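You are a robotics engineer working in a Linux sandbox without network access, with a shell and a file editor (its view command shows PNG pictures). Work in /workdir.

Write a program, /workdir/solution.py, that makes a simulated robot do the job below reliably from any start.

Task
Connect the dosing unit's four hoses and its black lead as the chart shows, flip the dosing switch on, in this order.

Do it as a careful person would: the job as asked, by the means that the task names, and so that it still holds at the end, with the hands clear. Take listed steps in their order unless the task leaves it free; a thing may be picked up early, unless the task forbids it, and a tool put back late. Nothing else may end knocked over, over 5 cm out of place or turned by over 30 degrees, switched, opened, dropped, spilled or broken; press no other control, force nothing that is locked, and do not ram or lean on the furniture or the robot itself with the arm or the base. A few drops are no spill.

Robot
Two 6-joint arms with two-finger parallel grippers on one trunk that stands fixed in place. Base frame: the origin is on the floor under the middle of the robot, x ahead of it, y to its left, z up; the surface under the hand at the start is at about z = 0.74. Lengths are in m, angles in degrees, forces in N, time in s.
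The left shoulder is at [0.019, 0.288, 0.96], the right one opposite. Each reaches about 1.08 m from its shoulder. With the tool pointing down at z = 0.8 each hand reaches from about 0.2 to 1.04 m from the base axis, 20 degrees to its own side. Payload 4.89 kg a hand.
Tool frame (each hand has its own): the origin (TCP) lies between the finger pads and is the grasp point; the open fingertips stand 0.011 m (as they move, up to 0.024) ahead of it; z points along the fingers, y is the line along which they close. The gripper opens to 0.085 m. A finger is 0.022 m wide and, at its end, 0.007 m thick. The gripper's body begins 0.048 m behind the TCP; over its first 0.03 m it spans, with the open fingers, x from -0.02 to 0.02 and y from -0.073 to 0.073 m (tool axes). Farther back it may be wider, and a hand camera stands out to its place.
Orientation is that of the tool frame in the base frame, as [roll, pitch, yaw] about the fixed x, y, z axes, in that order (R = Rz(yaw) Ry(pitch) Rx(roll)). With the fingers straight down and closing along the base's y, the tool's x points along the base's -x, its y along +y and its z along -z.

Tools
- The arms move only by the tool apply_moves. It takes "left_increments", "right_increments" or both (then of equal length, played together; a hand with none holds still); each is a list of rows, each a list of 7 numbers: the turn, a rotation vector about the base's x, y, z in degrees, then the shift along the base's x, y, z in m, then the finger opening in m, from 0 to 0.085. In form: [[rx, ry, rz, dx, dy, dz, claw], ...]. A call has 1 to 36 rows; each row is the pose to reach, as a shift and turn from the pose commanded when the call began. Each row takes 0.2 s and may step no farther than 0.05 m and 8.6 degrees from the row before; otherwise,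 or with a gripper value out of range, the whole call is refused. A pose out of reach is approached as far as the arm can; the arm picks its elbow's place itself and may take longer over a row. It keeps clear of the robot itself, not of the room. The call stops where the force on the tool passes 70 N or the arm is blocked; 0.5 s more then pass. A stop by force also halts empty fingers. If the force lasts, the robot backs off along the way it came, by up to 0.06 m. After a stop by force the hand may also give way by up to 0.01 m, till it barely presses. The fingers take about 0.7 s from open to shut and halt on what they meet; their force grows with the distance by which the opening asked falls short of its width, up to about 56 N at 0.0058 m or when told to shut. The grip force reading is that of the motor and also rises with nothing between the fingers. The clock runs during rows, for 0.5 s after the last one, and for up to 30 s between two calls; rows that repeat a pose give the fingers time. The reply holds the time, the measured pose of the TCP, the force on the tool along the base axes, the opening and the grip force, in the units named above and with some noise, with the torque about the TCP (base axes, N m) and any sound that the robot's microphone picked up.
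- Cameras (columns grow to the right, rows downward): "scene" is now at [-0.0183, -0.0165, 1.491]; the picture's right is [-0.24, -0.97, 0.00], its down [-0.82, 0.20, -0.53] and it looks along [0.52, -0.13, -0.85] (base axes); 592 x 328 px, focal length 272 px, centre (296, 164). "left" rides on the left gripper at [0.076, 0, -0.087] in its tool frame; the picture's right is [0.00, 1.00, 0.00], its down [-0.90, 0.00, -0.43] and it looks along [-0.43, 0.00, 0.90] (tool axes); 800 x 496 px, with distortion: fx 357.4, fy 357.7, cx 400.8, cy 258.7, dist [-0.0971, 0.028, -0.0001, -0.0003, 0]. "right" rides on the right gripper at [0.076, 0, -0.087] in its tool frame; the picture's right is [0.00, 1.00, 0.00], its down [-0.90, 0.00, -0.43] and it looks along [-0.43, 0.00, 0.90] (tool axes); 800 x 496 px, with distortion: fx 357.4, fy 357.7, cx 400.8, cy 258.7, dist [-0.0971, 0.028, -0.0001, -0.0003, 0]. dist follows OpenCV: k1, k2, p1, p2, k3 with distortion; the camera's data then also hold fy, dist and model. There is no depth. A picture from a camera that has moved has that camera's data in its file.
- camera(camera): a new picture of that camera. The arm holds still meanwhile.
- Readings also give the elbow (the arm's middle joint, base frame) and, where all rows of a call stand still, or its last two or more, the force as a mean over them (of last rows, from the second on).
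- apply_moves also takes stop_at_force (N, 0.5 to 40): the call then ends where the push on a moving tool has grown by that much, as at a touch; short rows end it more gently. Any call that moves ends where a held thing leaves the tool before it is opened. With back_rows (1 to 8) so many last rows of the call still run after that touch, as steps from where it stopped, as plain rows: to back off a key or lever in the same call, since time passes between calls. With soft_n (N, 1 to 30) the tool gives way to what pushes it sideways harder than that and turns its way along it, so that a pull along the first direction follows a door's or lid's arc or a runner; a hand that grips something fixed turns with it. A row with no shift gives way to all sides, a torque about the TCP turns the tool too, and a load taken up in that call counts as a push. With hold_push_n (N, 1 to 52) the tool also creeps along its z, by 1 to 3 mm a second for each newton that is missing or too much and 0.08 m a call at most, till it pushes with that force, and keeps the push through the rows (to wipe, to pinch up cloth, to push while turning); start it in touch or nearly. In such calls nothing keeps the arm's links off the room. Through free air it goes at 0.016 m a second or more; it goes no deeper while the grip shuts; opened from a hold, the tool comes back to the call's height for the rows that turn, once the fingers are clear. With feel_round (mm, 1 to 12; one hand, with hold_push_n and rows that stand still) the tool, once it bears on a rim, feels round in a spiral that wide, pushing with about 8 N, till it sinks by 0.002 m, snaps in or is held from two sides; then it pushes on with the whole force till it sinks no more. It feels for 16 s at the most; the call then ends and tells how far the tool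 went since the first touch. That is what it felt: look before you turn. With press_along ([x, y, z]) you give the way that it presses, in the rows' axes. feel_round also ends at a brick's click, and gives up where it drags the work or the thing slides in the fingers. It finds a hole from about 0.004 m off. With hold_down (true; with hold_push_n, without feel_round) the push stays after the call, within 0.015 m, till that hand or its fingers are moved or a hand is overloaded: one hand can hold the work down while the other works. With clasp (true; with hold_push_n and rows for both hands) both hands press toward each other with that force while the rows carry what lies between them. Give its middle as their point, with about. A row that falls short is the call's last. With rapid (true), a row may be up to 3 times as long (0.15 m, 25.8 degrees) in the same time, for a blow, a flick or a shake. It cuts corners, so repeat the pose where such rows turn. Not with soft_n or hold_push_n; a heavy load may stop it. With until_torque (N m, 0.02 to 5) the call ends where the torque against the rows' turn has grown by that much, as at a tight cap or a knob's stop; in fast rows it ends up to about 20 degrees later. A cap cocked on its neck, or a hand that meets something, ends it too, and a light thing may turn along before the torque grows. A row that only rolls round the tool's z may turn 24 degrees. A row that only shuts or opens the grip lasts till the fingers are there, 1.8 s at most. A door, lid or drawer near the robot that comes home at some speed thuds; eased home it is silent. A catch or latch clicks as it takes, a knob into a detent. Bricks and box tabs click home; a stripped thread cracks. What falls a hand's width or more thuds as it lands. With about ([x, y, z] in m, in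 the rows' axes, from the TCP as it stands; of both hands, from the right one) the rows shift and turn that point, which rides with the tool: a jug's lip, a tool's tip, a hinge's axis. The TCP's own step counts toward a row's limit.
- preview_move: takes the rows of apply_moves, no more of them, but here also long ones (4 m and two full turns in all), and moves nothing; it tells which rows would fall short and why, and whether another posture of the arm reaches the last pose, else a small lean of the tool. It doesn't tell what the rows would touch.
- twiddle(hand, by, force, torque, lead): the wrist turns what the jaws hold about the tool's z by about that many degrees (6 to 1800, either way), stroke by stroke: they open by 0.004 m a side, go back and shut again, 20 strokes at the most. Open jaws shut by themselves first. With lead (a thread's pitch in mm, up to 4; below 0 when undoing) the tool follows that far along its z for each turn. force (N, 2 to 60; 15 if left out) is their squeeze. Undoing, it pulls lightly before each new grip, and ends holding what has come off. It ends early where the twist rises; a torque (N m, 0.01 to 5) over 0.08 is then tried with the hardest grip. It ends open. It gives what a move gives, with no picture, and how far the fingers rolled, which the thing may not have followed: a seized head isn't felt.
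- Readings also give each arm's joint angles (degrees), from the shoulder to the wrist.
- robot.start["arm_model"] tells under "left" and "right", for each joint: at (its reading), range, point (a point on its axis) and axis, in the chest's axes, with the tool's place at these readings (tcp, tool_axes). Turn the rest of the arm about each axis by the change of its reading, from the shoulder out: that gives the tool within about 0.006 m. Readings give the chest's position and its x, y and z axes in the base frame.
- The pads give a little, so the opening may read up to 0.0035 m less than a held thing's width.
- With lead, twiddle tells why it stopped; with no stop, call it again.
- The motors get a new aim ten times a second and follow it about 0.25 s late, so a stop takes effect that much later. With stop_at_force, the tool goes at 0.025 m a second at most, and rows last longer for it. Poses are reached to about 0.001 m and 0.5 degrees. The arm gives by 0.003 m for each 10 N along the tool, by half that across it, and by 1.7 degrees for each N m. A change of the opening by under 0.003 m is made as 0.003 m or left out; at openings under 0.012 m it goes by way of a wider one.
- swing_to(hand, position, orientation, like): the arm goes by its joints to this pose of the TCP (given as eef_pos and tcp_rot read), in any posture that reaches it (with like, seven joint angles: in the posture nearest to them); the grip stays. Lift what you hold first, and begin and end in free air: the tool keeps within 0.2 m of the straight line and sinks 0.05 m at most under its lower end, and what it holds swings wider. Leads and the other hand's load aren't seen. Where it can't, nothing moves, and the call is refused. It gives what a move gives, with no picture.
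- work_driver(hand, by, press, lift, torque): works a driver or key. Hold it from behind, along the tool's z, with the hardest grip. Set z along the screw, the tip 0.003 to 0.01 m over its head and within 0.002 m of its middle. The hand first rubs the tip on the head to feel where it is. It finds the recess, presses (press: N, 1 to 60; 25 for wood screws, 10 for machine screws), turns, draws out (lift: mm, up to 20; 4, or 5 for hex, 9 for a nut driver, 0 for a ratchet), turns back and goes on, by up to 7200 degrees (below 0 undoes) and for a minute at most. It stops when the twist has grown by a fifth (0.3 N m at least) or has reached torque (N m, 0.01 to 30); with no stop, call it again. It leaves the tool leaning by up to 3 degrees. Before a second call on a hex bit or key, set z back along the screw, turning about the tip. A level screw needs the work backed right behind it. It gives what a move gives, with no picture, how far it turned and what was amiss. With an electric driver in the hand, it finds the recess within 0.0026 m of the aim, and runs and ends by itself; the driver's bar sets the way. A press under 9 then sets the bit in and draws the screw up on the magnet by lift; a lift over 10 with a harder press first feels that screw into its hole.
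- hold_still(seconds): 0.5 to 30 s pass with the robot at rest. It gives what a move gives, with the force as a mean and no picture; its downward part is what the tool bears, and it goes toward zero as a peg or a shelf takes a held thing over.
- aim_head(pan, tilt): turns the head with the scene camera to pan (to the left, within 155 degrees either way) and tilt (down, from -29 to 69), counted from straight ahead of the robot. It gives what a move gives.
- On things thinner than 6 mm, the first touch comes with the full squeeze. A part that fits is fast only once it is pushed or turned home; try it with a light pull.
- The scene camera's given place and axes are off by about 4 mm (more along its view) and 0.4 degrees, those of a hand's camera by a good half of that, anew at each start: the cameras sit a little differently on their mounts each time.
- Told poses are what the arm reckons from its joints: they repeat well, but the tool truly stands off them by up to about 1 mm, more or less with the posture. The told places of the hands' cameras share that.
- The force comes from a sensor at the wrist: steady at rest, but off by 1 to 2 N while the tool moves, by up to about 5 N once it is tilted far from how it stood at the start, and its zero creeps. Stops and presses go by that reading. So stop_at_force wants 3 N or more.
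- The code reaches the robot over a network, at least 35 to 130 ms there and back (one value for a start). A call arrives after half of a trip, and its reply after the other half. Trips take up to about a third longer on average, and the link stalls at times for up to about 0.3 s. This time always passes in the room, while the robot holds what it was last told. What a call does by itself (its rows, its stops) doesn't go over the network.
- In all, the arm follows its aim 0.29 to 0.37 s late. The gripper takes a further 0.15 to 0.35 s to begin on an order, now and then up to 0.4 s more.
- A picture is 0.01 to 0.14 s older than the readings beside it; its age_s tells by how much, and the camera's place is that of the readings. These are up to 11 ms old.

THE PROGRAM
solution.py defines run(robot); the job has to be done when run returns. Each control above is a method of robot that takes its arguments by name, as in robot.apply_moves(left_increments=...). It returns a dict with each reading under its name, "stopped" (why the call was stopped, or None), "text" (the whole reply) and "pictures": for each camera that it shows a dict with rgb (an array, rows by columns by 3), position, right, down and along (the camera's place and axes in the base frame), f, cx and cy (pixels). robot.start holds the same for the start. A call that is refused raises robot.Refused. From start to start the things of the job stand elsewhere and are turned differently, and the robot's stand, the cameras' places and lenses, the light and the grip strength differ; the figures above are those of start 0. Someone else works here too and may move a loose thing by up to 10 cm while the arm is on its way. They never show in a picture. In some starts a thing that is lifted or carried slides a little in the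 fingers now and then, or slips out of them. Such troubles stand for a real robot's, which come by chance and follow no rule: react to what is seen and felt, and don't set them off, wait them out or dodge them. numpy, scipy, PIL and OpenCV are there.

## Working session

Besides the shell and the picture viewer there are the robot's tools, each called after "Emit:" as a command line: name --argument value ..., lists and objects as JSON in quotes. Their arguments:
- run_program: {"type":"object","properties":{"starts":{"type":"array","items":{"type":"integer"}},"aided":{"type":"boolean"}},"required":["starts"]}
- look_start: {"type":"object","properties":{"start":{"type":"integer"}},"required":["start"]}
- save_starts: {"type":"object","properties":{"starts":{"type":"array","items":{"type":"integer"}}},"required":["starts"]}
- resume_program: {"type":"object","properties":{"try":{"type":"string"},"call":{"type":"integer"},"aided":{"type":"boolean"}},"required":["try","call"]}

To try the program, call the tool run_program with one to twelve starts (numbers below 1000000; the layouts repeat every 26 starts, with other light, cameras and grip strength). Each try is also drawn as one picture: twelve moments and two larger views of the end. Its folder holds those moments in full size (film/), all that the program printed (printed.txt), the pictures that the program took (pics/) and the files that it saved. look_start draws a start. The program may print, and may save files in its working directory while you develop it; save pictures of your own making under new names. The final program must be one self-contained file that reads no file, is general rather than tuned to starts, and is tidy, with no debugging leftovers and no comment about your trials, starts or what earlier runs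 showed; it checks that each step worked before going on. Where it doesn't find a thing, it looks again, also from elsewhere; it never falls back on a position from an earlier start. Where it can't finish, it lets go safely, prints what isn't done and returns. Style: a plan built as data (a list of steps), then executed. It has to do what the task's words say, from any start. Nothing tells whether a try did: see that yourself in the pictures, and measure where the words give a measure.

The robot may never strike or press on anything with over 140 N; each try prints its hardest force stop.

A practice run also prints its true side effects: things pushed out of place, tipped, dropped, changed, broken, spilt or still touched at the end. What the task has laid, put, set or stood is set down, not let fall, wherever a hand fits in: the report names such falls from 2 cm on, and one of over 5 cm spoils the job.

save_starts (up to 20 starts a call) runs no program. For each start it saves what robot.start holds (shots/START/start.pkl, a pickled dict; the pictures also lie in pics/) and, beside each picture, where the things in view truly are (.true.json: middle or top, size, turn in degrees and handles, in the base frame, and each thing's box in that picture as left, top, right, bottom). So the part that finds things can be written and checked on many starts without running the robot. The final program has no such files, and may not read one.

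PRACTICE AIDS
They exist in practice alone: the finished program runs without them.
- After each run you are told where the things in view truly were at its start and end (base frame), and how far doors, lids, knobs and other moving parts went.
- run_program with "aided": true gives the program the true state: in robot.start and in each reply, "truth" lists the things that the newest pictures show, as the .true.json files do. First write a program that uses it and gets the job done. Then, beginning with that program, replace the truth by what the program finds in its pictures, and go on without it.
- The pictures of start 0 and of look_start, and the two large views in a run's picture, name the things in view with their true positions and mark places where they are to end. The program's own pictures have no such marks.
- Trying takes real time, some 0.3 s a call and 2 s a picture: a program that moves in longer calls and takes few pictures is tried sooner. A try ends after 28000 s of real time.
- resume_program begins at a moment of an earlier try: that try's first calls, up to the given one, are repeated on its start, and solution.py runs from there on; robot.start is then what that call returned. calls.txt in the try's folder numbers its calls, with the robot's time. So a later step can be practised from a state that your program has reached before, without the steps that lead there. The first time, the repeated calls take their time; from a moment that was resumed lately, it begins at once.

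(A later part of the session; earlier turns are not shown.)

```bash
cd /workdir && cat full.py && cat build.sh && wc -l src/*.py && cat src/a_head.py src/c_motion.py
```

```text
SKIP=0
CAP=4200
FAULTS='left'
#!/bin/bash
cd /workdir; cat src/[a-y]_*.py src/z_dev.py $1 > solution.py; python3 -m py_compile solution.py && wc -l solution.py
   83 src/a_head.py
  466 src/b_vision.py
  192 src/c_motion.py
  557 src/d_job.py
  119 src/e_plan.py
   58 src/z_dev.py
 1475 total
"""Connect a dosing unit's four hoses and its probe lead as its chart shows, then switch it on."""
from dataclasses import dataclass

import cv2
import numpy as np
from scipy.spatial.transform import Rotation

X, Y, Z = np.eye(3)

# The bench and the things on it (m).
TABLE = 0.74
TABLE_DEPTH = 0.285            # free top between the fronts of the boxes and the near edge
BODY_RADIUS = 0.0085           # of a coupling or plug, which is held by its body
TUBE_RADIUS = {'red': 0.0035, 'blue': 0.0035, 'black': 0.0025}
COLLAR_END = 0.0235            # from the middle of the body back to where the tube begins
BODY_END = 0.0135              # from the middle of the body to either of its ends
TIP = {'red': 0.0275, 'blue': 0.0275, 'black': 0.0435}
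CLEAR_END = {'red': 0.45, 'blue': 0.45, 'black': 0.55}     # the least clarity that counts as seen
HOSE_LENGTH = 0.42
HOSE_COUNT = {'red': 2, 'blue': 2, 'black': 1}
LYING = TABLE + BODY_RADIUS
SOCKET_HEIGHT = TABLE + 0.0445
DISC_RADIUS = 0.013

# Each socket's colour and its distance to the left of the dosing switch.
SOCKETS = {
    'detergent pack OUT': ('red', 0.408),
    'rinse aid pack OUT': ('blue', 0.307),
    'detergent IN': ('red', 0.208),
    'detergent OUT': ('red', 0.160),
    'rinse aid IN': ('blue', 0.103),
    'rinse aid OUT': ('blue', 0.055),
    'unit PROBE': ('black', 0.0),
    'injector WASH': ('red', -0.091),
    'injector RINSE': ('blue', -0.146),
    'injector PROBE': ('black', -0.201),
}
PACKS = ('detergent pack OUT', 'rinse aid pack OUT')
PACK_WIDTH = 0.096
FIXED_SPAN = (-0.24, 0.25)     # of the injector and the dosing unit, to the left of the switch
SWITCH_BACK = 0.061            # from the unit's front to the switch's pivot
SWITCH_BASE, SWITCH_TOP = TABLE + 0.11, TABLE + 0.128
SWITCH_ON = 90.0               # the yaw that its stripe points at when it is on

# The hands.
HANDS = ('left', 'right')
SIDE = {'left': 1, 'right': -1}
WIDE_OPEN = 0.085
AJAR = 0.03
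FINGER_TIP = np.array([0.0, 0.0, 0.0235])     # of nearly shut fingers, in tool axes
FINGER_WIDTH = 0.022
TILT = 23.0                    # lean away from the nose that keeps the gripper off the tall packs
NOSE = np.array([-np.cos(np.radians(TILT)), 0.0, np.sin(np.radians(TILT))])     # in tool axes
SEAT = np.array([-0.0057, 0.0, 0.0230])       # the middle of a held body, in tool axes
TRAVEL_HEIGHT = TABLE + 0.21
NEAREST_WRIST, FARTHEST_WRIST = 0.287, 0.89
NEAREST_TO_TRUNK = 0.24


class Trouble(Exception):
    """A step has not worked out; the job looks again and tries anew."""


class Impasse(Exception):
    """A step has failed in a way that trying anew cannot mend."""


def unit(vector):
    return vector / np.linalg.norm(vector, axis=-1, keepdims=True)


def heading(yaw):
    """The level unit vectors that point at these angles (degrees) from the base's x."""
    angle = np.radians(yaw)
    return np.stack([np.cos(angle), np.sin(angle), np.zeros_like(angle)], axis=-1)


def yaw_of(vector):
    return np.degrees(np.arctan2(vector[1], vector[0]))


def at_height(point, z):
    return np.array([point[0], point[1], z])


# ---------------------------------------------------------------- the arms

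@dataclass(eq=False)
class Pose:
    """A tool pose. The fingers point down, tilted toward the yaw, and close across it."""
    position: np.ndarray
    yaw: float = 0.0
    tilt: float = 0.0
    roll: float = 0.0

    @property
    def turn(self):
        return (Rotation.from_euler('ZYX', [self.yaw, -self.tilt, self.roll], degrees=True)
                * Rotation.from_euler('y', 180, degrees=True))

    @property
    def angles(self):
        return np.array([self.yaw, self.tilt, self.roll])

    def to_base(self, points):
        return self.position + points @ self.turn.as_matrix().T

    def to_tool(self, points):
        return (points - self.position) @ self.turn.as_matrix()

    def shifted(self, shift):
        return Pose(self.position + shift, *self.angles)

    def raised_to(self, z):
        return Pose(at_height(self.position, z), *self.angles)

    def toward(self, other, part):
        return Pose(self.position + part * (other.position - self.position),
                    *(self.angles + part * (other.angles - self.angles)))


def holding(point, yaw, tilt=TILT, roll=0.0, seat=SEAT):
    """The tool pose, turned so, that has its seat (a place in tool axes) at this point."""
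    pose = Pose(np.zeros(3), yaw, tilt, roll)
    return pose.shifted(point - pose.to_base(seat))


def touching(point, yaw, tilt):
    """The tool pose at which the fingertips stand just clear of the table at this point."""
    height = TABLE + 0.001 + FINGER_WIDTH / 2 * np.sin(np.radians(abs(tilt)))
    return holding(at_height(point, height), yaw, tilt, seat=FINGER_TIP)


REST = {hand: Pose(np.array([0.40, SIDE[hand] * 0.50, TABLE + 0.29])) for hand in HANDS}


class Arms:
    """Both arms, moved by absolute poses, with their latest readings."""

    def __init__(self, robot):
        self.robot = robot
        self.state = robot.start
        self.opening = {hand: min(self.width(hand), WIDE_OPEN) for hand in HANDS}
        self.camera_shift = {hand: np.zeros(3) for hand in HANDS}
        self.base = {hand: np.array(robot.start['arm_model'][hand]['point'][0]) for hand in HANDS}
        self.heard = []

    def pose(self, hand):
        turn = (Rotation.from_euler('xyz', self.state[hand + '_tcp_rot'], degrees=True)
                * Rotation.from_euler('y', 180, degrees=True))
        yaw, pitch, roll = turn.as_euler('ZYX', degrees=True)
        return Pose(np.array(self.state[hand + '_eef_pos'], float), yaw, -pitch, roll)

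    def width(self, hand):
        return self.state[hand + '_grip_width']

    def force(self, hand):
        return np.array(self.state.get(hand + '_mean force', self.state[hand + '_force']), float)

    def wrist(self, hand, pose):
        """Where the wrist stands at this pose, seen from above and from the arm's base."""
        return (pose.to_base(-0.242 * Z) - self.base[hand])[:2]

    def skirt(self, hand, pose):
        """The pose, moved ahead as far as is needed to keep the wrist off the arm's own base."""
        ahead, aside = self.wrist(hand, pose)
        if abs(aside) >= NEAREST_WRIST:
            return pose
        return pose.shifted(max(np.sqrt(NEAREST_WRIST ** 2 - aside ** 2) - ahead, 0) * X)

    def reaches(self, hand, pose):
        return (NEAREST_WRIST < np.linalg.norm(self.wrist(hand, pose)) < FARTHEST_WRIST
                and pose.position[0] > NEAREST_TO_TRUNK)

    def holds(self, hand):
        return self.opening[hand] == 0 and self.width(hand) > 0.0015

    def look(self, hand):
        picture = self.robot.camera(camera=hand)['pictures'][hand]
        return View(picture, self.pose(hand).turn.apply(self.camera_shift[hand]))

    def play(self, rows, **options):
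        """One call of apply_moves; rows holds each moving hand's turns and shifts."""
        increments = {hand + '_increments': [[*map(float, row), self.opening[hand]] for row in steps]
                      for hand, steps in rows.items()}
        try:
            self.state = self.robot.apply_moves(**increments, **options)
        except self.robot.Refused as refusal:
            raise Trouble(f'a move was refused: {refusal}') from refusal
        self.heard += [line for line in self.state['text'].splitlines() if line.startswith('heard:')]
        return not self.state['stopped']

    def rows_to(self, hand, poses):
        start = self.pose(hand)
        back = start.turn.inv()
        return [[*(pose.turn * back).as_rotvec(degrees=True), *(pose.position - start.position)]
                for pose in poses]

    def follow(self, paths, pace=0.04, **options):
        """Move each hand through its poses, leg by leg together. Tells whether nothing stopped it."""
        def split(starts, goals):
            count = int(max(max(np.linalg.norm(goals[hand].position - start.position) / pace,
                                np.linalg.norm(goals[hand].angles - start.angles) / 7)
                            for hand, start in starts.items())) + 1
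            return [{hand: start.toward(goals[hand], (k + 1) / count) for hand, start in starts.items()}
                    for k in range(count)]

        stops = [{hand: self.pose(hand) for hand in paths}]
        for leg in range(max(map(len, paths.values()))):
            for stop in split(stops[-1], {hand: path[min(leg, len(path) - 1)] for hand, path in paths.items()}):
                stops += split(stops[-1], {hand: self.skirt(hand, pose) for hand, pose in stop.items()})
        tracks = {hand: [stop[hand] for stop in stops] for hand in paths}
        tracks = {hand: track[1:] + track[-1:] for hand, track in tracks.items()}
        while any(tracks.values()):
            count = min(next((k for k, pose in enumerate(track[:36])
                              if np.linalg.norm(pose.angles - self.pose(hand).angles) > 120), 36)
                        for hand, track in tracks.items())
            if not self.play({hand: self.rows_to(hand, track[:count]) for hand, track in tracks.items()},
                             **options):
                return False
            tracks = {hand: track[count:] for hand, track in tracks.items()}
        return True

    def move(self, paths, pace=0.04):
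        """Like follow, through what should be free air: not to arrive is a trouble."""
        free = self.follow(paths, pace)
        for hand, path in paths.items():
            miss = self.pose(hand).position - self.skirt(hand, path[-1]).position
            if not free or np.linalg.norm(miss) > 0.008:
                raise Trouble(f'the {hand} hand did not get where it was sent')

    def settle(self, hand, goal):
        """Bring a hand exactly to a pose close by, and to rest, so that its force reading is steady."""
        for _ in range(2):
            self.move({hand: [goal]}, 0.01)
        self.play({hand: [[0] * 6] * 2})

    def travel(self, goals):
        """Take empty hands to their goals, over everything that stands on the table."""
        paths = {}
        for hand, goal in goals.items():
            start = self.pose(hand)
            paths[hand] = [start.raised_to(max(start.position[2], TRAVEL_HEIGHT)),
                           goal.raised_to(max(goal.position[2], TRAVEL_HEIGHT)), goal]
        self.move(paths)

    def grip(self, hands, opening):
        self.opening.update(dict.fromkeys(hands, opening))
        self.play({hand: [[0] * 6] for hand in hands})

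    def lower(self, goals):
        """Bring open fingers down round what they are to take, gently for the last bit."""
        self.move({hand: [goal.shifted(0.022 * Z)] for hand, goal in goals.items()}, 0.02)
        self.follow({hand: [goal] for hand, goal in goals.items()}, 0.005, stop_at_force=6)
        for hand, goal in goals.items():
            log('down', hand, self.pose(hand).position - goal.position)
            if np.linalg.norm(self.pose(hand).position - goal.position) > 0.003:
                raise Trouble(f'something is in the way of the {hand} fingers')

    def close(self, hands, width):
        self.grip(hands, 0.0)
        for hand in hands:
            if not -0.0036 < self.width(hand) - width < 0.002:
                self.grip(hands, AJAR)
                raise Trouble(f'the {hand} fingers have not got what they were to take')

    def set_down(self, heights):
        """Lower these hands to their heights, or until what they hold meets something, and let go."""
        self.follow({hand: [self.pose(hand).raised_to(z)] for hand, z in heights.items()}, 0.005, stop_at_force=6)
        self.grip(heights, AJAR)

    def withdraw(self, hands):
        """Open these hands and draw them back along their fingers."""
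        self.grip(hands, AJAR)
        self.follow({hand: [self.pose(hand).shifted(self.pose(hand).turn.apply(-0.06 * Z))] for hand in hands}, 0.02)
```

```bash
cd /workdir && cat src/d_job.py
```

```text
# ---------------------------------------------------------------- the bench

class Bench:
    """Where the boxes stand and where the loose hoses lie, as last seen."""

    LOOK_HEIGHT = TABLE + 0.29

    def __init__(self, arms):
        self.arms = arms
        self.row = None
        self.mouths = {}
        self.loose = dict(HOSE_COUNT)
        self.table, self.hoses = None, []
        self.surveys = 0

    def spot(self, left, out, z=LYING):
        """The point so far to the left of the switch and so far out from the boxes' fronts."""
        return at_height(self.row + left * Y - out * X, z)

    def front(self, points):
        """The x of the box front that stands ahead of each point; far away where there is none."""
        left = points[..., 1] - self.row[1]
        front = np.where((left > FIXED_SPAN[0]) & (left < FIXED_SPAN[1]), self.row[0], 9.0)
        for mouth in (self.mouths[name] for name in PACKS):
            front = np.where(abs(points[..., 1] - mouth[1]) < PACK_WIDTH / 2 + 0.008,
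                             np.minimum(front, mouth[0]), front)
        return front

    @property
    def lanes(self):
        """The x of the five lanes, left of the boxes, in which hoses are parked."""
        return max(self.row[0] - 0.235, 0.33) + 0.06 * np.arange(5)

    @property
    def corner(self):
        """The y at which the hand has passed the last box."""
        return max(self.mouths[name][1] for name in PACKS) + PACK_WIDTH / 2 + 0.08

    def innermost(self):
        """The x up to which the hand can pass along the boxes."""
        return min(mouth[0] for mouth in self.mouths.values()) - 0.085

    def bay(self, z):
        """The place before the boxes, clear of the connected hoses, for a hose's right end."""
        places = np.array([self.spot(left, out, z) for left in np.arange(0.10, 0.165, 0.01)
                           for out in (0.215, 0.225, 0.235)])
        strays = self.table.strays(self.hoses)
        gaps = np.linalg.norm(places[:, None, :2] - strays[:, :2], axis=-1).min(axis=1, initial=0.04)
        usual = self.spot(0.13 + 0.025 * np.sin(1.7 * self.surveys), 0.215, z)
        return places[np.argmax(gaps - 0.15 * np.linalg.norm(places - usual, axis=1))]

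    def gate(self, y, z):
        """The point at this y and z where the left hand has room between the boxes and its own arm."""
        return np.array([min(self.innermost(), 0.44), y, z])

    def on_table(self, points):
        return ((points[..., 0] < self.front(points) - 0.008) & (points[..., 1] > self.row[1] - 0.285)
                & (points[..., 0] > self.row[0] - TABLE_DEPTH - 0.015))

    def has_room(self, hand, pose):
        """Whether the hand can stand at this pose without touching a box."""
        corners = pose.to_base(np.array([[x, y, -0.05] for x in (-0.025, 0.025) for y in (-0.07, 0.07)]))
        return self.arms.reaches(hand, pose) and (corners[:, 0] < self.front(corners) - 0.005).all()

    def find_row(self):
        """Find the row of boxes by its sockets; the fingers show how the cameras sit."""
        arms = self.arms
        arms.grip(HANDS, WIDE_OPEN)
        sightings = {hand: [(arms.look(hand), arms.pose(hand))] for hand in HANDS}
        for ahead, aside in ((0.40, -0.05), (0.45, 0.15), (0.45, -0.25)):
            arms.travel({hand: Pose(np.array([ahead, aside + SIDE[hand] * 0.17, self.LOOK_HEIGHT]), 0, 22)
                         for hand in HANDS})
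            views = {hand: arms.look(hand) for hand in HANDS}
            for hand, view in views.items():
                shift = camera_shift(sightings[hand] + [(view, arms.pose(hand))])
                view.eye += arms.pose(hand).turn.apply(shift - arms.camera_shift[hand])
                arms.camera_shift[hand] = shift
            row = find_row(list(views.values()))
            if row is not None:
                break
            arms.camera_shift = {hand: np.zeros(3) for hand in HANDS}
        else:
            raise Trouble('the dosing unit is not to be seen')
        self.row = np.median([
            fit_socket(views['left' if left > 0 else 'right'], colour, row + left * Y, 0.01)[0] - left * Y
            for name, (colour, left) in SOCKETS.items() if name not in PACKS], axis=0)
        self.mouths = {name: self.row + left * Y for name, (_, left) in SOCKETS.items()}
        log('row', self.row, arms.camera_shift)
        self.find_packs(PACKS)

    def find_packs(self, names):
        """Look where these sockets of the packs are, since the packs stand loose."""
        missing = set(names)
        for left, out in ((0.36, 0.12), (0.42, 0.17), (0.30, 0.17)):
            self.arms.travel({'left': Pose(self.spot(left, out, self.LOOK_HEIGHT), 0, 22), 'right': REST['right']})
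            view = self.arms.look('left')
            for name in sorted(missing):
                mouth, clarity = fit_socket(view, SOCKETS[name][0], self.spot(0.40, 0.01, SOCKET_HEIGHT), 0.13)
                log('pack', name, mouth - self.mouths[name], clarity)
                if clarity > 0.4:
                    self.mouths[name] = mouth
                    missing.remove(name)
            if not missing:
                return
        raise Trouble(f'{missing.pop()} is not to be seen')

    def survey(self):
        """Look the whole table over for the loose hoses, and from other places too if one is missing."""
        views = []
        for ahead, lift in ((0.0, 0.0), (0.07, 0.02), (-0.03, 0.04)):
            self.surveys += 1
            shift = np.array([ahead, 0.05 * np.sin(2.4 * self.surveys), self.LOOK_HEIGHT + lift])
            places = [self.spot(0.03, 0.074, 0), self.spot(0.48, 0.06, 0), np.array([self.lanes[3], 0.88, 0.02])]
            if self.arms.pose('left').position[1] > places[1][1]:
                places.reverse()
            for place in places:
                self.arms.travel({'right': REST['right'], 'left': Pose(place + shift, 0, -12)})
                views.append(self.arms.look('left'))
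            self.table = TableMap(views, self.row, self.on_table)
            self.hoses = self.table.hoses(self.loose, self.is_plugged)
            draw(self.table, self.hoses)
            if sum(all(hose.ends.values()) for hose in self.hoses) == sum(self.loose.values()):
                break

    def is_plugged(self, end):
        return self.front(end.centre) - end.centre[0] < 0.035 and abs(yaw_of(end.axis)) < 35

    def is_covered(self, hose):
        return any(self.table.lies_under(hose, other) for other in self.hoses)

    def obstacles(self, hose):
        """Discs (x, y, radius) on all else that lies on the table."""
        return np.concatenate([self.table.strays(self.hoses)]
                              + [other.outline for other in self.hoses if other is not hose])


# ---------------------------------------------------------------- sorting the hoses

@dataclass(eq=False)
class Pinch:
    """A way to take a hose for dragging it: by an end's body, or by the tube so far behind that."""
    hose: Hose
    point: np.ndarray
    axis: np.ndarray
    behind: float
    tilt: float = 0.0
    cost: float = 0.0

    @property
    def radius(self):
        return TUBE_RADIUS[self.hose.colour] if self.behind else BODY_RADIUS

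    @property
    def pose(self):
        return touching(self.point, (yaw_of(self.axis) + 20) % 180 - 20, self.tilt)


class Sorter:
    """The left hand's work: it drags the hoses apart to the left and fetches them back singly."""

    PARK_FROM = 0.55                           # y
    SLACK = 0.004                              # between a finger and what it is to take
    RAKE_COST, COVER_COST = 0.6, 1.0
    ROUNDS = 36

    def __init__(self, arms, bench):
        self.arms, self.bench = arms, bench
        self.tried = []

    def in_the_way(self):
        return [hose for hose in self.bench.hoses if hose.path[:, 1].min() < self.PARK_FROM]

    def stale(self, point):
        """The cost of trying again where the fingers have been before."""
        return 0.25 * sum(np.linalg.norm((point - other)[:2]) < 0.012 for other in self.tried)

    def pinches(self, hose, side):
        """The ways to take a hose at or near its end on that side, each with its cost."""
        end, path = hose.ends[side], hose.path[::-SIDE[side]]
        places = [(end.centre, end.axis, 0.0)] if end else []
        places += [(path[k], unit(path[k - 2] - path[k + 2]), COLLAR_END + k * np.linalg.norm(path[1] - path[0]))
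                   for k in range(3, min(44, len(path) - 2), 2)]
        obstacles = self.bench.obstacles(hose)
        for point, axis, behind in places:
            ways = [Pinch(hose, point, axis, behind, tilt) for tilt in (0, 12, -12, TILT, -TILT)[:3 if behind else 5]]
            pinch = next((way for way in ways if self.bench.has_room('left', way.pose)), None)
            if pinch:
                offsets = obstacles[:, :2] - point[:2]
                gaps = np.hypot(np.maximum(abs(offsets @ axis[:2]) - FINGER_WIDTH / 2, 0),
                                np.maximum(abs(offsets @ np.cross(Z, axis)[:2]) - pinch.radius, 0))
                squeeze = max(self.SLACK + 0.012 - np.min(gaps - obstacles[:, 2], initial=1), 0)
                pinch.cost = 2.5 * behind + 3000 * squeeze ** 2 + self.stale(point)
                yield pinch

    def take(self, pinch):
        """Take the hose. Gives the seat: the place of the pinched point in tool axes."""
        arms, colour = self.arms, pinch.hose.colour
        self.tried.append(pinch.point)
        arms.opening['left'] = AJAR
        arms.travel({'left': pinch.pose.shifted(0.06 * Z)})
        view = arms.look('left')
        log('pinch', colour, 'behind %.3f tilt %d cost %.2f' % (pinch.behind, pinch.tilt, pinch.cost), pinch.point)
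        if pinch.behind:
            pinch.point, pinch.axis, clarity = fit_tube(view, colour, pinch.point, pinch.axis)
            log('tube', pinch.point, clarity)
            if clarity < 0.3:
                raise Trouble(f'a {colour} hose is no longer where it lay')
        else:
            end = find_end(view, End(colour, pinch.point, pinch.axis))
            pinch.point, pinch.axis = end.centre, end.axis
        arms.opening['left'] = 2 * (pinch.radius + self.SLACK)
        arms.lower({'left': pinch.pose})
        arms.close(['left'], 2 * pinch.radius)
        return arms.pose('left').to_tool(pinch.point)

    def drag(self, pinch, route, yaw):
        """Take a hose, draw it along the route until its leading end is at the last place, and lay it down."""
        arms = self.arms
        seat = self.take(pinch)
        way = np.sign(route[-1][1] - pinch.point[1])
        last = route[-1] - way * pinch.behind * Y
        start = arms.pose('left')
        path = [start.shifted((route[0][2] - LYING) * Z)]
        for point in route[:-1] + [last]:
            if way * pinch.point[1] + 0.02 < way * point[1] <= way * last[1]:
                lean = np.clip(260 * (0.365 - point[0]), 0, 28) * (0.15 < point[1] < 0.8)
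                path.append(holding(point, 90, 0, lean, seat))
        goal = holding(at_height(last, pinch.point[2] + 0.0005), yaw, max(start.tilt, 0), 0, seat)
        try:
            arms.move({'left': path + [goal.shifted(0.012 * Z)]}, 0.03)
        finally:
            arms.set_down({'left': goal.position[2]})
        self.tried.clear()

    def rake(self, hose):
        """Draw a hose that lies too near the boxes out with the shut fingertips."""
        arms, bench = self.arms, self.bench
        discs = np.concatenate([hose.outline, bench.obstacles(hose)])
        places = []
        for k, point in enumerate(hose.path[::-1][:40]):
            front = min(bench.front(point + np.outer([-0.07, -0.03, 0.03, 0.07], Y)))
            gap = front - np.max((discs[:, 0] + discs[:, 2])[abs(discs[:, 1] - point[1]) < 0.012])
            tip = at_height([min(front - 0.0125, front - gap + 0.02), point[1]], TABLE)
            places.append((30 * min(gap, 0.028) - 0.006 * abs(k - 2) - self.stale(tip), tip))
        tip = max(places, key=lambda place: place[0])[1]
        self.tried.append(tip)
        log('rake', hose.colour, tip, max(p[0] for p in places))
        arms.opening['left'] = 0.0
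        start = touching(tip, 0, 28)
        arms.travel({'left': start.shifted(0.03 * Z)})
        arms.follow({'left': [start]}, 0.005, stop_at_force=5)
        reached = (arms.pose('left').position - start.position)[2] * Z
        log('raked down', reached)
        arms.move({'left': [touching(tip - out * X, 0, tilt).shifted(reached * (out < 0.02) + 0.001 * Z)
                            for out, tilt in ((0.012, 28), (0.03, 25), (0.07, 12), (0.115, 0))]}, 0.015)

    def lane(self, hose):
        """The x of a free lane for this hose, so that the hoses keep their order and do not cross."""
        waiting = sorted(self.in_the_way(), key=lambda other: other.path[:, 0].mean())
        free = list(self.bench.lanes)
        for parked in self.bench.hoses:
            if parked not in waiting:
                free.remove(min(free, key=lambda x: abs(x - parked.path[:, 0].mean())))
        return free[waiting.index(hose) + min(len(free) - len(waiting), 1)]

    def park_one(self):
        """Drag the hose that is easiest to get at out of the way, or rake one free."""
        bench = self.bench
        options = []
        for hose in self.in_the_way():
            cover = self.COVER_COST * bench.is_covered(hose)
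            options += [(cover + pinch.cost, hose, pinch) for pinch in self.pinches(hose, 'left')]
            if bench.front(hose.path[-8]) - hose.path[-8][0] < 0.11:
                options.append((cover + self.RAKE_COST - hose.path[-1][1] / 10, hose, None))
            log('option', hose.colour, hose.path[-1], 'cover', cover, sorted(round(o[0], 2) for o in options if o[1] is hose)[:4])
        if not options:
            raise Trouble('a hose lies where the hand cannot take it')
        _, hose, pinch = min(options, key=lambda option: option[0])
        if pinch is None:
            return self.rake(hose)
        lane = self.lane(hose)
        height = LYING + (0.03 if bench.loose == HOSE_COUNT else 0.08)     # over the connected hoses, if any
        gate = np.clip(pinch.point[0], bench.row[0] - 0.235, bench.innermost())
        corner = bench.corner
        route = [(gate, y) for y in (pinch.point[1] + 0.06, corner) if y <= corner]
        base = self.arms.base['left']
        farthest = min(base[1] + np.sqrt(0.85 ** 2 - (lane - base[0]) ** 2), 1.14)
        route += [(lane, y) for y in (max(corner + 0.13, 0.56), 0.78, farthest)]
        self.drag(pinch, [at_height(point, height) for point in route], 90)

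    def fetch(self, colour):
        """Draw a parked hose of this colour back to where both hands can take it."""
        bench = self.bench
        height = LYING + 0.06
        corner, bay = bench.gate(bench.corner, height), bench.bay(height - 0.03)
        options = [(self.COVER_COST * bench.is_covered(hose) + pinch.cost + 0.2 * abs(pinch.point[0] - corner[0]), pinch)
                   for hose in bench.hoses if hose.colour == colour for pinch in self.pinches(hose, 'right')]
        if not options:
            raise Trouble(f'no {colour} hose is to be seen within reach')
        pinch = min(options, key=lambda option: option[0])[1]
        self.drag(pinch, [at_height([pinch.point[0], self.PARK_FROM], height - 0.02), corner,
                          bench.gate(bay[1] + 0.015, height), bay], 85)

    def ready(self, colour):
        """The one hose that is not parked, if it has this colour and both hands can take it."""
        waiting = self.in_the_way()
        if len(waiting) == 1 and waiting[0].colour == colour and all(
                end and abs(yaw_of(end.axis) - SIDE[hand] * 80) < 35 and self.stale(end.centre) < 0.4
                and self.bench.has_room(hand, holding(end.centre, yaw_of(end.axis)))
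                for hand, end in waiting[0].ends.items()):
            return waiting[0]
        return None

    def lay_out(self, colour):
        """Bring it about that a hose of this colour lies ready and alone before the boxes."""
        reason = 'the hoses do not come apart'
        for _ in range(self.ROUNDS):
            self.bench.survey()
            hose = self.ready(colour)
            if hose:
                self.tried += [end.centre for end in hose.ends.values()]
                return hose
            try:
                if self.in_the_way():
                    self.park_one()
                else:
                    self.fetch(colour)
            except Trouble as trouble:
                log('TROUBLE', trouble)
                reason = trouble
        raise Impasse(reason)


# ---------------------------------------------------------------- plugging in

class Fitter:
    """The work of both hands: they take a hose by its ends and push these into two sockets."""

    CARRY_HEIGHT = SOCKET_HEIGHT + 0.08
    STAND_OFF = 0.006
    AIMS = 0.001 * np.array([(0, 0, 0), (0, 0, 3.5), (0, 0, -3.5), (0, 3, 1.7), (0, -3, -1.7),
                             (0, -3, 1.7), (0, 3, -1.7), (0, 0, 7), (0, 0, -7)])
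    ENTRY_PUSH, GRIP_PUSH, SHOULDER_PUSH = 20.0, 35.0, 56.0
    SIDE_LOAD = 15.0                                    # a push is given up beyond this
    STIFFNESS = np.array([2700.0, 6700.0, 4000.0])      # of the arm behind a held end (N/m)
    PLAY = 0.002                                        # how far up or down the hand gives way
    ASKEW = 9.0                                         # the hand makes up for an end turned this far

    def __init__(self, arms, bench):
        self.arms, self.bench = arms, bench
        self.colour = None
        self.retakes = 0
        self.entered = set()
        self.zero, self.level, self.tilt, self.twist = {}, {}, {}, {}

    def take(self, hose):
        arms = self.arms
        self.colour = hose.colour
        self.entered.clear()
        arms.opening.update(dict.fromkeys(HANDS, AJAR))
        arms.travel({'left': holding(at_height(hose.ends['left'].centre, TRAVEL_HEIGHT), 45)})
        arms.travel({hand: holding(end.centre + 0.06 * Z, yaw_of(end.axis)) for hand, end in hose.ends.items()})
        ends = {hand: find_end(arms.look(hand), end) for hand, end in hose.ends.items()}
        arms.lower({hand: holding(end.centre, yaw_of(end.axis)) for hand, end in ends.items()})
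        arms.close(HANDS, 2 * BODY_RADIUS)

    def bend(self, start, goal):
        """Both hands' paths while the hose is bent from straight to a U and its middle is carried."""
        paths = {hand: [] for hand in HANDS}
        for part in (0.33, 0.67, 1.0):
            half = 0.225 * np.sinc(part / 2)
            middle = at_height(start + part * (goal - start), self.CARRY_HEIGHT)
            for hand in HANDS:
                paths[hand].append(holding(middle + SIDE[hand] * half * Y, SIDE[hand] * 90 * (1 - part)))
        return paths

    def carry(self, sockets):
        """Bring the held ends before their sockets; look where these are and how the ends sit."""
        arms, bench = self.arms, self.bench
        bodies = {hand: arms.pose(hand).to_base(SEAT) for hand in HANDS}
        goal = np.mean([bench.mouths[name] for name in sockets.values()], axis=0)
        goal[0] = min(bench.mouths[name][0] for name in sockets.values()) - TIP[self.colour] - 0.022
        bend = self.bend(np.mean(list(bodies.values()), axis=0), goal)
        arms.move({hand: [holding(at_height(bodies[hand] - 0.012 * SIDE[hand] * Y, self.CARRY_HEIGHT),
                                  arms.pose(hand).yaw)] + bend[hand] for hand in HANDS}, 0.03)
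        mouths = {}
        for hand, name in sockets.items():
            view, pose = arms.look(hand), arms.pose(hand)
            mouths[hand], clarity = fit_socket(view, self.colour, bench.mouths[name], 0.014)
            log('socket', hand, name, mouths[hand] - bench.mouths[name], clarity)
            pitch = held_pitch(view, self.colour, pose)
            log('held', hand, pitch)
            if clarity < 0.25:
                raise Trouble(f'{name} is not to be seen')
            if abs(pitch) > self.ASKEW + 2 + 1.5 * self.retakes:
                self.retakes += 1
                raise Trouble(f'an end has turned in the {hand} fingers')
            self.tilt[hand] = TILT + np.sign(pitch) * np.clip(abs(pitch) - 1.5, 0, self.ASKEW)
        arms.move({hand: [self.before(hand, mouth).shifted(np.array([-0.012, 0, 0.02])),
                          self.before(hand, mouth).shifted(-0.004 * X)] for hand, mouth in mouths.items()}, 0.015)
        return mouths

    def before(self, hand, mouth):
        return holding(mouth - (TIP[self.colour] + self.STAND_OFF) * X, 0, self.tilt[hand])

    def load(self, hand):
        return self.arms.force(hand) - self.zero[hand]

    def body(self, hand):
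        return self.arms.pose(hand).to_base(SEAT)

    def nudge(self, hand, ahead):
        """One small step: so far ahead, giving way sideways, with the end kept straight but twisted."""
        pose = self.arms.pose(hand)
        straight = (Rotation.from_euler('x', -SIDE[hand] * self.twist[hand], degrees=True)
                    * Pose(X, 0, self.tilt[hand]).turn)
        turn = 0.75 * (straight * pose.turn.inv()).as_rotvec()
        turn = Rotation.from_rotvec(turn * min(1, np.radians(8) / (np.linalg.norm(turn) + 1e-9)))
        lever = -pose.turn.apply(SEAT) - TIP[self.colour] * X
        shift = ahead * X + [0, 0.6, 0.6] * self.load(hand) / self.STIFFNESS
        high = self.body(hand)[2] + shift[2] - self.level[hand]
        shift[2] -= 0.7 * (high - np.clip(high, -self.PLAY, self.PLAY))
        self.arms.play({hand: [[*turn.as_rotvec(degrees=True), *(shift + turn.apply(lever) - lever)]]})

    def push(self, hand, limit, twists):
        """Push ahead up to this force, twisting once it gets hard, until the end snaps in.

        Gives how far the end has gone since it first touched.
        """
        arms = self.arms
        twists, touch = list(twists), None
        trace = []
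        for _ in range(80):
            push, place = -self.load(hand)[0], self.body(hand)[0]
            trace.append('%.1f:%.0f' % (1000 * (place + TIP[self.colour] - self.bench.row[0]), push) + ('(%d)' % self.twist[hand] if self.twist[hand] else ''))
            if touch is None and push > 2.5:
                touch = place
            if (self.snapped() or not arms.holds(hand) or push > limit - 4 and not twists
                    or np.linalg.norm(self.load(hand)[1:]) > self.SIDE_LOAD):
                break
            if twists and push > 0.55 * limit:
                self.twist[hand] = twists.pop(0)
            self.nudge(hand, min(0.003, (limit - push) / self.STIFFNESS[0]))
        log('push', hand, self.colour, ' '.join(trace), arms.heard, 'z %.1f' % (1000 * (self.body(hand)[2] - SOCKET_HEIGHT)))
        return place - (place if touch is None else touch)

    def snapped(self):
        return any('snap' in sound or 'click' in sound for sound in self.arms.heard)

    def ease(self, hand):
        """Take the push off, leaving the end where it is."""
        for _ in range(4):
            if self.load(hand)[0] < -3:
                self.nudge(hand, self.load(hand)[0] / 3500)

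    def enter(self, hand, mouth):
        """Get the nose into the socket, trying all round it if it meets the rim.

        A pack that stands forward slides back to its rail first.
        """
        arms = self.arms
        arms.heard.clear()
        for aim in self.AIMS:
            arms.settle(hand, self.before(hand, mouth + aim))
            self.zero[hand], self.level[hand], self.twist[hand] = arms.force(hand), mouth[2] + aim[2], 0
            slide = max(self.bench.row[0] - mouth[0] - 0.001, 0)
            depth = self.push(hand, self.ENTRY_PUSH, (-4, -8, -4, 0)) - slide
            if not arms.holds(hand):
                raise Trouble(f'the {hand} hand has lost its end of the hose')
            if self.snapped() or depth > 0.0025:
                self.entered.add(hand)
                return
            self.ease(hand)
            arms.move({hand: [arms.pose(hand).shifted(-0.006 * X)]}, 0.01)
            mouth = mouth + slide * X
        raise Trouble(f'the {hand} end does not find its socket')

    def press_home(self, hand):
        """Push an entered end until it snaps; if the grip is too weak for that, by its shoulder."""
        arms = self.arms
        collar = at_height(self.body(hand) - 0.023 * X, SOCKET_HEIGHT - 0.005)
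        self.level[hand] = np.mean([self.level[hand], self.body(hand)[2]])
        to_and_fro = [7, 14, 21, 28, 21, 14, 7, 0]
        self.push(hand, self.GRIP_PUSH, to_and_fro)
        for _ in range(3):
            self.ease(hand)
            if self.snapped() or not arms.holds(hand):
                return
            arms.grip([hand], AJAR)
            arms.settle(hand, holding(collar, 0))
            arms.grip([hand], 0.0)
            log('regrip', arms.width(hand))
            self.level[hand], self.tilt[hand], self.twist[hand] = collar[2], TILT, 0
            self.push(hand, self.SHOULDER_PUSH, 2 * to_and_fro)

    def plug_in(self, hand, name, mouth):
        fault(self, hand, name)
        self.enter(hand, mouth)
        if not self.snapped():
            self.press_home(hand)
        self.ease(hand)
        if self.snapped():
            return
        if name in PACKS and self.arms.holds(hand):
            self.arms.withdraw(HANDS)
            raise Impasse(f'the end in {name} sticks halfway, and a pull would drag the pack along')
        raise Trouble(f'the end for {name} does not click home')

    def draw_out(self):
        """Draw both hands straight back. Tells whether no end is left in a socket."""
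        arms = self.arms
        widths = {hand: arms.width(hand) for hand in self.entered if arms.holds(hand)}
        free = arms.follow({hand: [arms.pose(hand).shifted(-0.04 * X)] for hand in HANDS}, 0.004)
        return all(free and arms.width(hand) > width - 0.002 for hand, width in widths.items())

    def lay_back(self):
        """Lay what the hands still hold down straight before the boxes.

        A lone hand draws the hose away from the lost end; without room for that, it lets it hang first.
        """
        arms, bench = self.arms, self.bench
        height = LYING + 0.06
        bay = bench.bay(height)
        far = holding(bench.gate(bay[1] + 0.43, height), 80)
        paths = {'left': [far], 'right': [holding(bay, -95)]}
        empty = [hand for hand in HANDS if not arms.holds(hand)]
        if 'left' in empty and arms.pose('left').position[1] > bay[1] + 0.1:
            paths['right'] = [holding(bay - 0.28 * Y, -95)]
        elif 'left' in empty:
            paths['right'] = [holding(bay + [0.04, 0.04, HOSE_LENGTH], 80), far.shifted(-0.05 * Y)]
        if empty:
            arms.withdraw(empty)
            arms.travel({hand: REST[hand].shifted(0.35 * Y * (hand == 'left')) for hand in empty})
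        hands = [hand for hand in HANDS if hand not in empty]
        if hands:
            arms.follow({hand: [arms.pose(hand).raised_to(paths[hand][0].position[2] + 0.02)] + paths[hand]
                         for hand in hands}, 0.02)
            arms.set_down(dict.fromkeys(hands, holding(LYING * Z, 0).position[2]))

    def connect(self, hose, sockets):
        """The right hand keeps hold of its end until the left one is home too, so that it can be undone."""
        self.take(hose)
        try:
            mouths = self.carry(sockets)
            for hand in ('right', 'left'):
                self.plug_in(hand, sockets[hand], mouths[hand])
        except Trouble as trouble:
            if not self.draw_out():
                self.arms.withdraw(HANDS)
                raise Impasse(f'{trouble}, and the hose does not come out again') from trouble
            self.lay_back()
            raise
        self.arms.withdraw(HANDS)
        self.bench.loose[hose.colour] -= 1
        self.retakes = 0
```

```bash
cd /workdir && cat src/e_plan.py src/z_dev.py; cat sum.sh show.sh
```

```text
# ---------------------------------------------------------------- the job

class Job:
    """What the steps of the plan do. Each checks its own result and raises Trouble if it is amiss."""

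    def __init__(self, robot):
        self.arms = Arms(robot)
        self.bench = Bench(self.arms)
        self.sorter = Sorter(self.arms, self.bench)
        self.fitter = Fitter(self.arms, self.bench)

    def find_unit(self):
        self.bench.find_row()

    def connect(self, right, left):
        hose = self.sorter.lay_out(SOCKETS[right][0])
        if left in PACKS:
            self.bench.find_packs([left])
        self.fitter.connect(hose, {'right': right, 'left': left})
        self.sorter.tried.clear()
        log('CONNECTED', right)

    def check_ends(self):
        """See from above that an end sticks out of every socket."""
        arms, bench = self.arms, self.bench
        bench.mouths.update({name: bench.mouths[name] * [0, 1, 1] + bench.row * X for name in PACKS})
        unseen = set(SOCKETS)
        for aside, out in ((0.0, -0.05), (0.06, -0.03), (-0.06, 0.0)):
            arms.travel({hand: Pose(bench.spot(left + aside, out, TRAVEL_HEIGHT + 0.02))
                         for hand, left in (('left', 0.27), ('right', -0.08))})
            for view in [arms.look(hand) for hand in HANDS]:
                log('plugged', [round(float(plugged_clarity(view, SOCKETS[name][0], bench.mouths[name])), 2) for name in SOCKETS])
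                unseen -= {name for name in unseen
                           if plugged_clarity(view, SOCKETS[name][0], bench.mouths[name]) > 0.45}
            if not unseen:
                return
        raise Impasse('no end shows in ' + ', '.join(sorted(unseen)))

    def look_at_switch(self, yaw):
        """The switch's pivot and the yaw of its stripe, as seen with the hand turned to this yaw."""
        for height in (0.075, 0.11, 0.05):
            above = self.bench.spot(0, -SWITCH_BACK, SWITCH_TOP + height)
            self.arms.opening['right'] = AJAR
            self.arms.travel({'left': REST['left'], 'right': Pose(above, yaw)})
            pivot, stripe, clarity = fit_switch(self.arms.look('right'), above)
            log('switch', pivot - above, stripe, clarity)
            if clarity > 0.5:
                return pivot, stripe
        raise Trouble('the switch is not to be seen')

    def switch_on(self):
        """Turn the bar with loose fingers, which leave it free to find its detent."""
        arms = self.arms
        pivot, stripe = self.look_at_switch(0)
        grasp = holding(pivot + 0.006 * Z, stripe, 0, seat=FINGER_TIP)
        arms.lower({'right': grasp})
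        arms.grip(['right'], 0.016)
        arms.heard.clear()
        for beyond in (-3, 3, 7, 11):
            arms.follow({'right': [Pose(grasp.position, SWITCH_ON + beyond)]}, until_torque=0.8)
            if arms.heard and beyond > 0:
                break
        arms.withdraw(['right'])
        if self.look_at_switch(SWITCH_ON)[1] < SWITCH_ON - 7:
            raise Trouble('the switch does not point at ON')

    def clear_hands(self):
        self.arms.travel(REST)

    def stand_down(self):
        """Lay down what the hands still hold, and take them clear if they can go."""
        arms = self.arms
        try:
            for hand in filter(arms.holds, HANDS):
                arms.set_down({hand: holding(LYING * Z, 0).position[2]})
            self.clear_hands()
        except Trouble as trouble:
            print(f'The hands stay where they are, since {trouble}.')


PLAN = [
    ('find the dosing unit', Job.find_unit, ()),
    ('detergent OUT to injector WASH', Job.connect, ('injector WASH', 'detergent OUT')),
    ('rinse aid OUT to injector RINSE', Job.connect, ('injector RINSE', 'rinse aid OUT')),
    ('rinse aid pack to rinse aid IN', Job.connect, ('rinse aid IN', 'rinse aid pack OUT')),
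    ('detergent pack to detergent IN', Job.connect, ('detergent IN', 'detergent pack OUT')),
    ('probe lead from the unit to the injector', Job.connect, ('injector PROBE', 'unit PROBE')),
    ('see that all ends sit in their sockets', Job.check_ends, ()),
    ('turn the dosing switch on', Job.switch_on, ()),
    ('take the hands clear', Job.clear_hands, ()),
]
ATTEMPTS = 10


def carry_out(job, action, arguments):
    """Do one step of the plan, anew after each trouble."""
    for _ in range(ATTEMPTS):
        try:
            return action(job, *arguments)
        except Trouble as trouble:
            log('TROUBLE', trouble, job.arms.state['text'][-300:].replace('\n', ' | '))
            reason = trouble
    raise Impasse(reason)


def run(robot):
    robot = Spy(robot)
    job = Job(robot)
    for number, (_, action, arguments) in enumerate(PLAN[SKIP:]):
        try:
            carry_out(job, action, arguments)
        except Impasse as impasse:
            job.stand_down()
            print(f'Stopped, since {impasse}. Not done:', '; '.join(step[0] for step in PLAN[number:]))
            return
    print('The hoses and the lead are connected and the dosing switch is on.')
    log('DONE', robot.n, job.arms.state['clock'], round(_time.time() - robot.t0), round(_time.process_time()))


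import time as _time
np.set_printoptions(precision=4, suppress=True, linewidth=250)
_LOG = []
def log(*a):
    with open('log.txt', 'a') as f:
        f.write(' '.join(str(x) for x in a) + '\n')
_N = [0]
def draw(table, hoses):
    im = np.zeros(table.grid.shape[:2] + (3,), np.uint8)
    for k, v in enumerate(table.views):
        part = cv2.remap(v.rgb, v.project(table.grid).astype(np.float32), None, cv2.INTER_LINEAR)
        im[(table.source == k) & v.sees(table.grid)] = part[(table.source == k) & v.sees(table.grid)]
    im = np.ascontiguousarray(im[:, :, ::-1])
    px = lambda P: np.int32((np.atleast_2d(P) - table.origin)[:, 1::-1] / table.STEP)
    for k, h in enumerate(hoses):
        col = [(0, 255, 0), (255, 0, 255), (0, 255, 255), (255, 255, 0), (0, 140, 255)][k % 5]
        cv2.polylines(im, [px(h.path)], False, col, 1)
        for e in filter(None,h.ends.values()):
            a, b = px(np.array([e.centre, e.centre + 0.035 * e.axis]))
            cv2.arrowedLine(im, tuple(map(int, a)), tuple(map(int, b)), col, 1)
            cv2.putText(im, '%.2f' % e.clarity, (int(a[0]) - 10, int(a[1]) - 9), 0, 0.35, col, 1)
    _N[0] += 1
    cv2.imwrite('map%02d.png' % _N[0], im)
    log('map', _N[0], [(h.colour, [(np.round(e.centre[:2], 3).tolist(), round(yaw_of(e.axis))) for e in filter(None,h.ends.values())]) for h in hoses])
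_init = View.__init__
def _vinit(self, picture, shift=0.0):
    _init(self, picture, shift); self.rgb = np.asarray(picture['rgb'])
View.__init__ = _vinit
class Spy:
    def __init__(s, robot):
        s.robot = robot; s.start = robot.start; s.Refused = robot.Refused; s.n = 0; s.t0 = _time.time()
    def __getattr__(s, name):
        def call(**kw):
            s.n += 1
            if name == 'camera' and _time.time() - s.t0 > CAP:
                raise Impasse('dev cap')
            r = getattr(s.robot, name)(**kw)
            if name == 'camera':
                log('#%d camera %s' % (s.n, kw['camera'])); return r
            hands = [h for h in HANDS if h + '_increments' in kw] or HANDS
            extra = [l for l in r['text'].split('\n') if l.startswith(('heard', 'stop'))]
            log('#%d t%.1f rt%.0f' % (s.n, r['clock'], _time.time() - s.t0), *['%s %s %s F%s w%s' % (h[0], r[h + '_eef_pos'], r[h + '_tcp_rot'], r[h + '_force'], r[h + '_grip_width']) for h in hands], *[e[:110] for e in extra])
            return r
        return call
_F = set()
def fault(fitter, hand, name):
    if not FAULTS: return
    k = sum(fitter.bench.loose.values())
    seed = int(abs(fitter.arms.robot.start['left_eef_pos'][0]) * 1e4) + int(fitter.arms.robot.start['pictures']['left']['f'] * 100)
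    mode = (seed + k) % 4      # 0: left drops, 1: left fails holding, 2: right drops, 3: none
    if FAULTS == 'left': mode = 0
    if k in _F or mode == 3 or hand != ('right' if mode == 2 else 'left'): return
    _F.add(k)
    log('FAULT', mode, hand, name)
    if mode == 1: raise Trouble('injected')
    fitter.arms.grip([hand], AJAR); fitter.arms.grip([hand], 0.0)
#!/bin/bash
# sum.sh RUN : one line of events for each start
for d in runs/$1_start*; do echo "== ${d##*start}: $(grep -E '^(FAULT|TROUBLE|CONNECTED|DONE|regrip|rake [rb])|left the tool|passed its limit' $d/log.txt | grep -vE '^TROUBLE.*(left the tool|passed its)' | sed -E 's/^#([0-9]+) .*left the tool.*/SLIP#\1/; s/^#([0-9]+) .*passed its limit at ([0-9]+).*/STOP\2#\1/; s/^TROUBLE (the |an end of a )?(.{0,24}).*/T(\2)/; s/CONNECTED.*/OK/; s/^FAULT ([0-9]).*/F\1/; s/^rake.*/rake/' | uniq -c | sed -E 's/^ +1 //; s/^ +//' | tr '\n' ';' | cut -c1-${2:-700})"; done
#!/bin/bash
# show.sh RUN FROM TO : log lines between two call numbers, shortened
awk -v a=$2 -v b=$3 '/^#/{n=substr($1,2)+0} n>=a && n<=b' runs/$1/log.txt | grep -vE '^(option|down)|camera' | sed -E 's/ rt[0-9]+//; s/(right|left)_joint.*//; s/\| .*//; s/; the commanded.*//; s/stops so far: //; s/\(the readings.*//; s/, /,/g' | cut -c1-${4:-230}
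```

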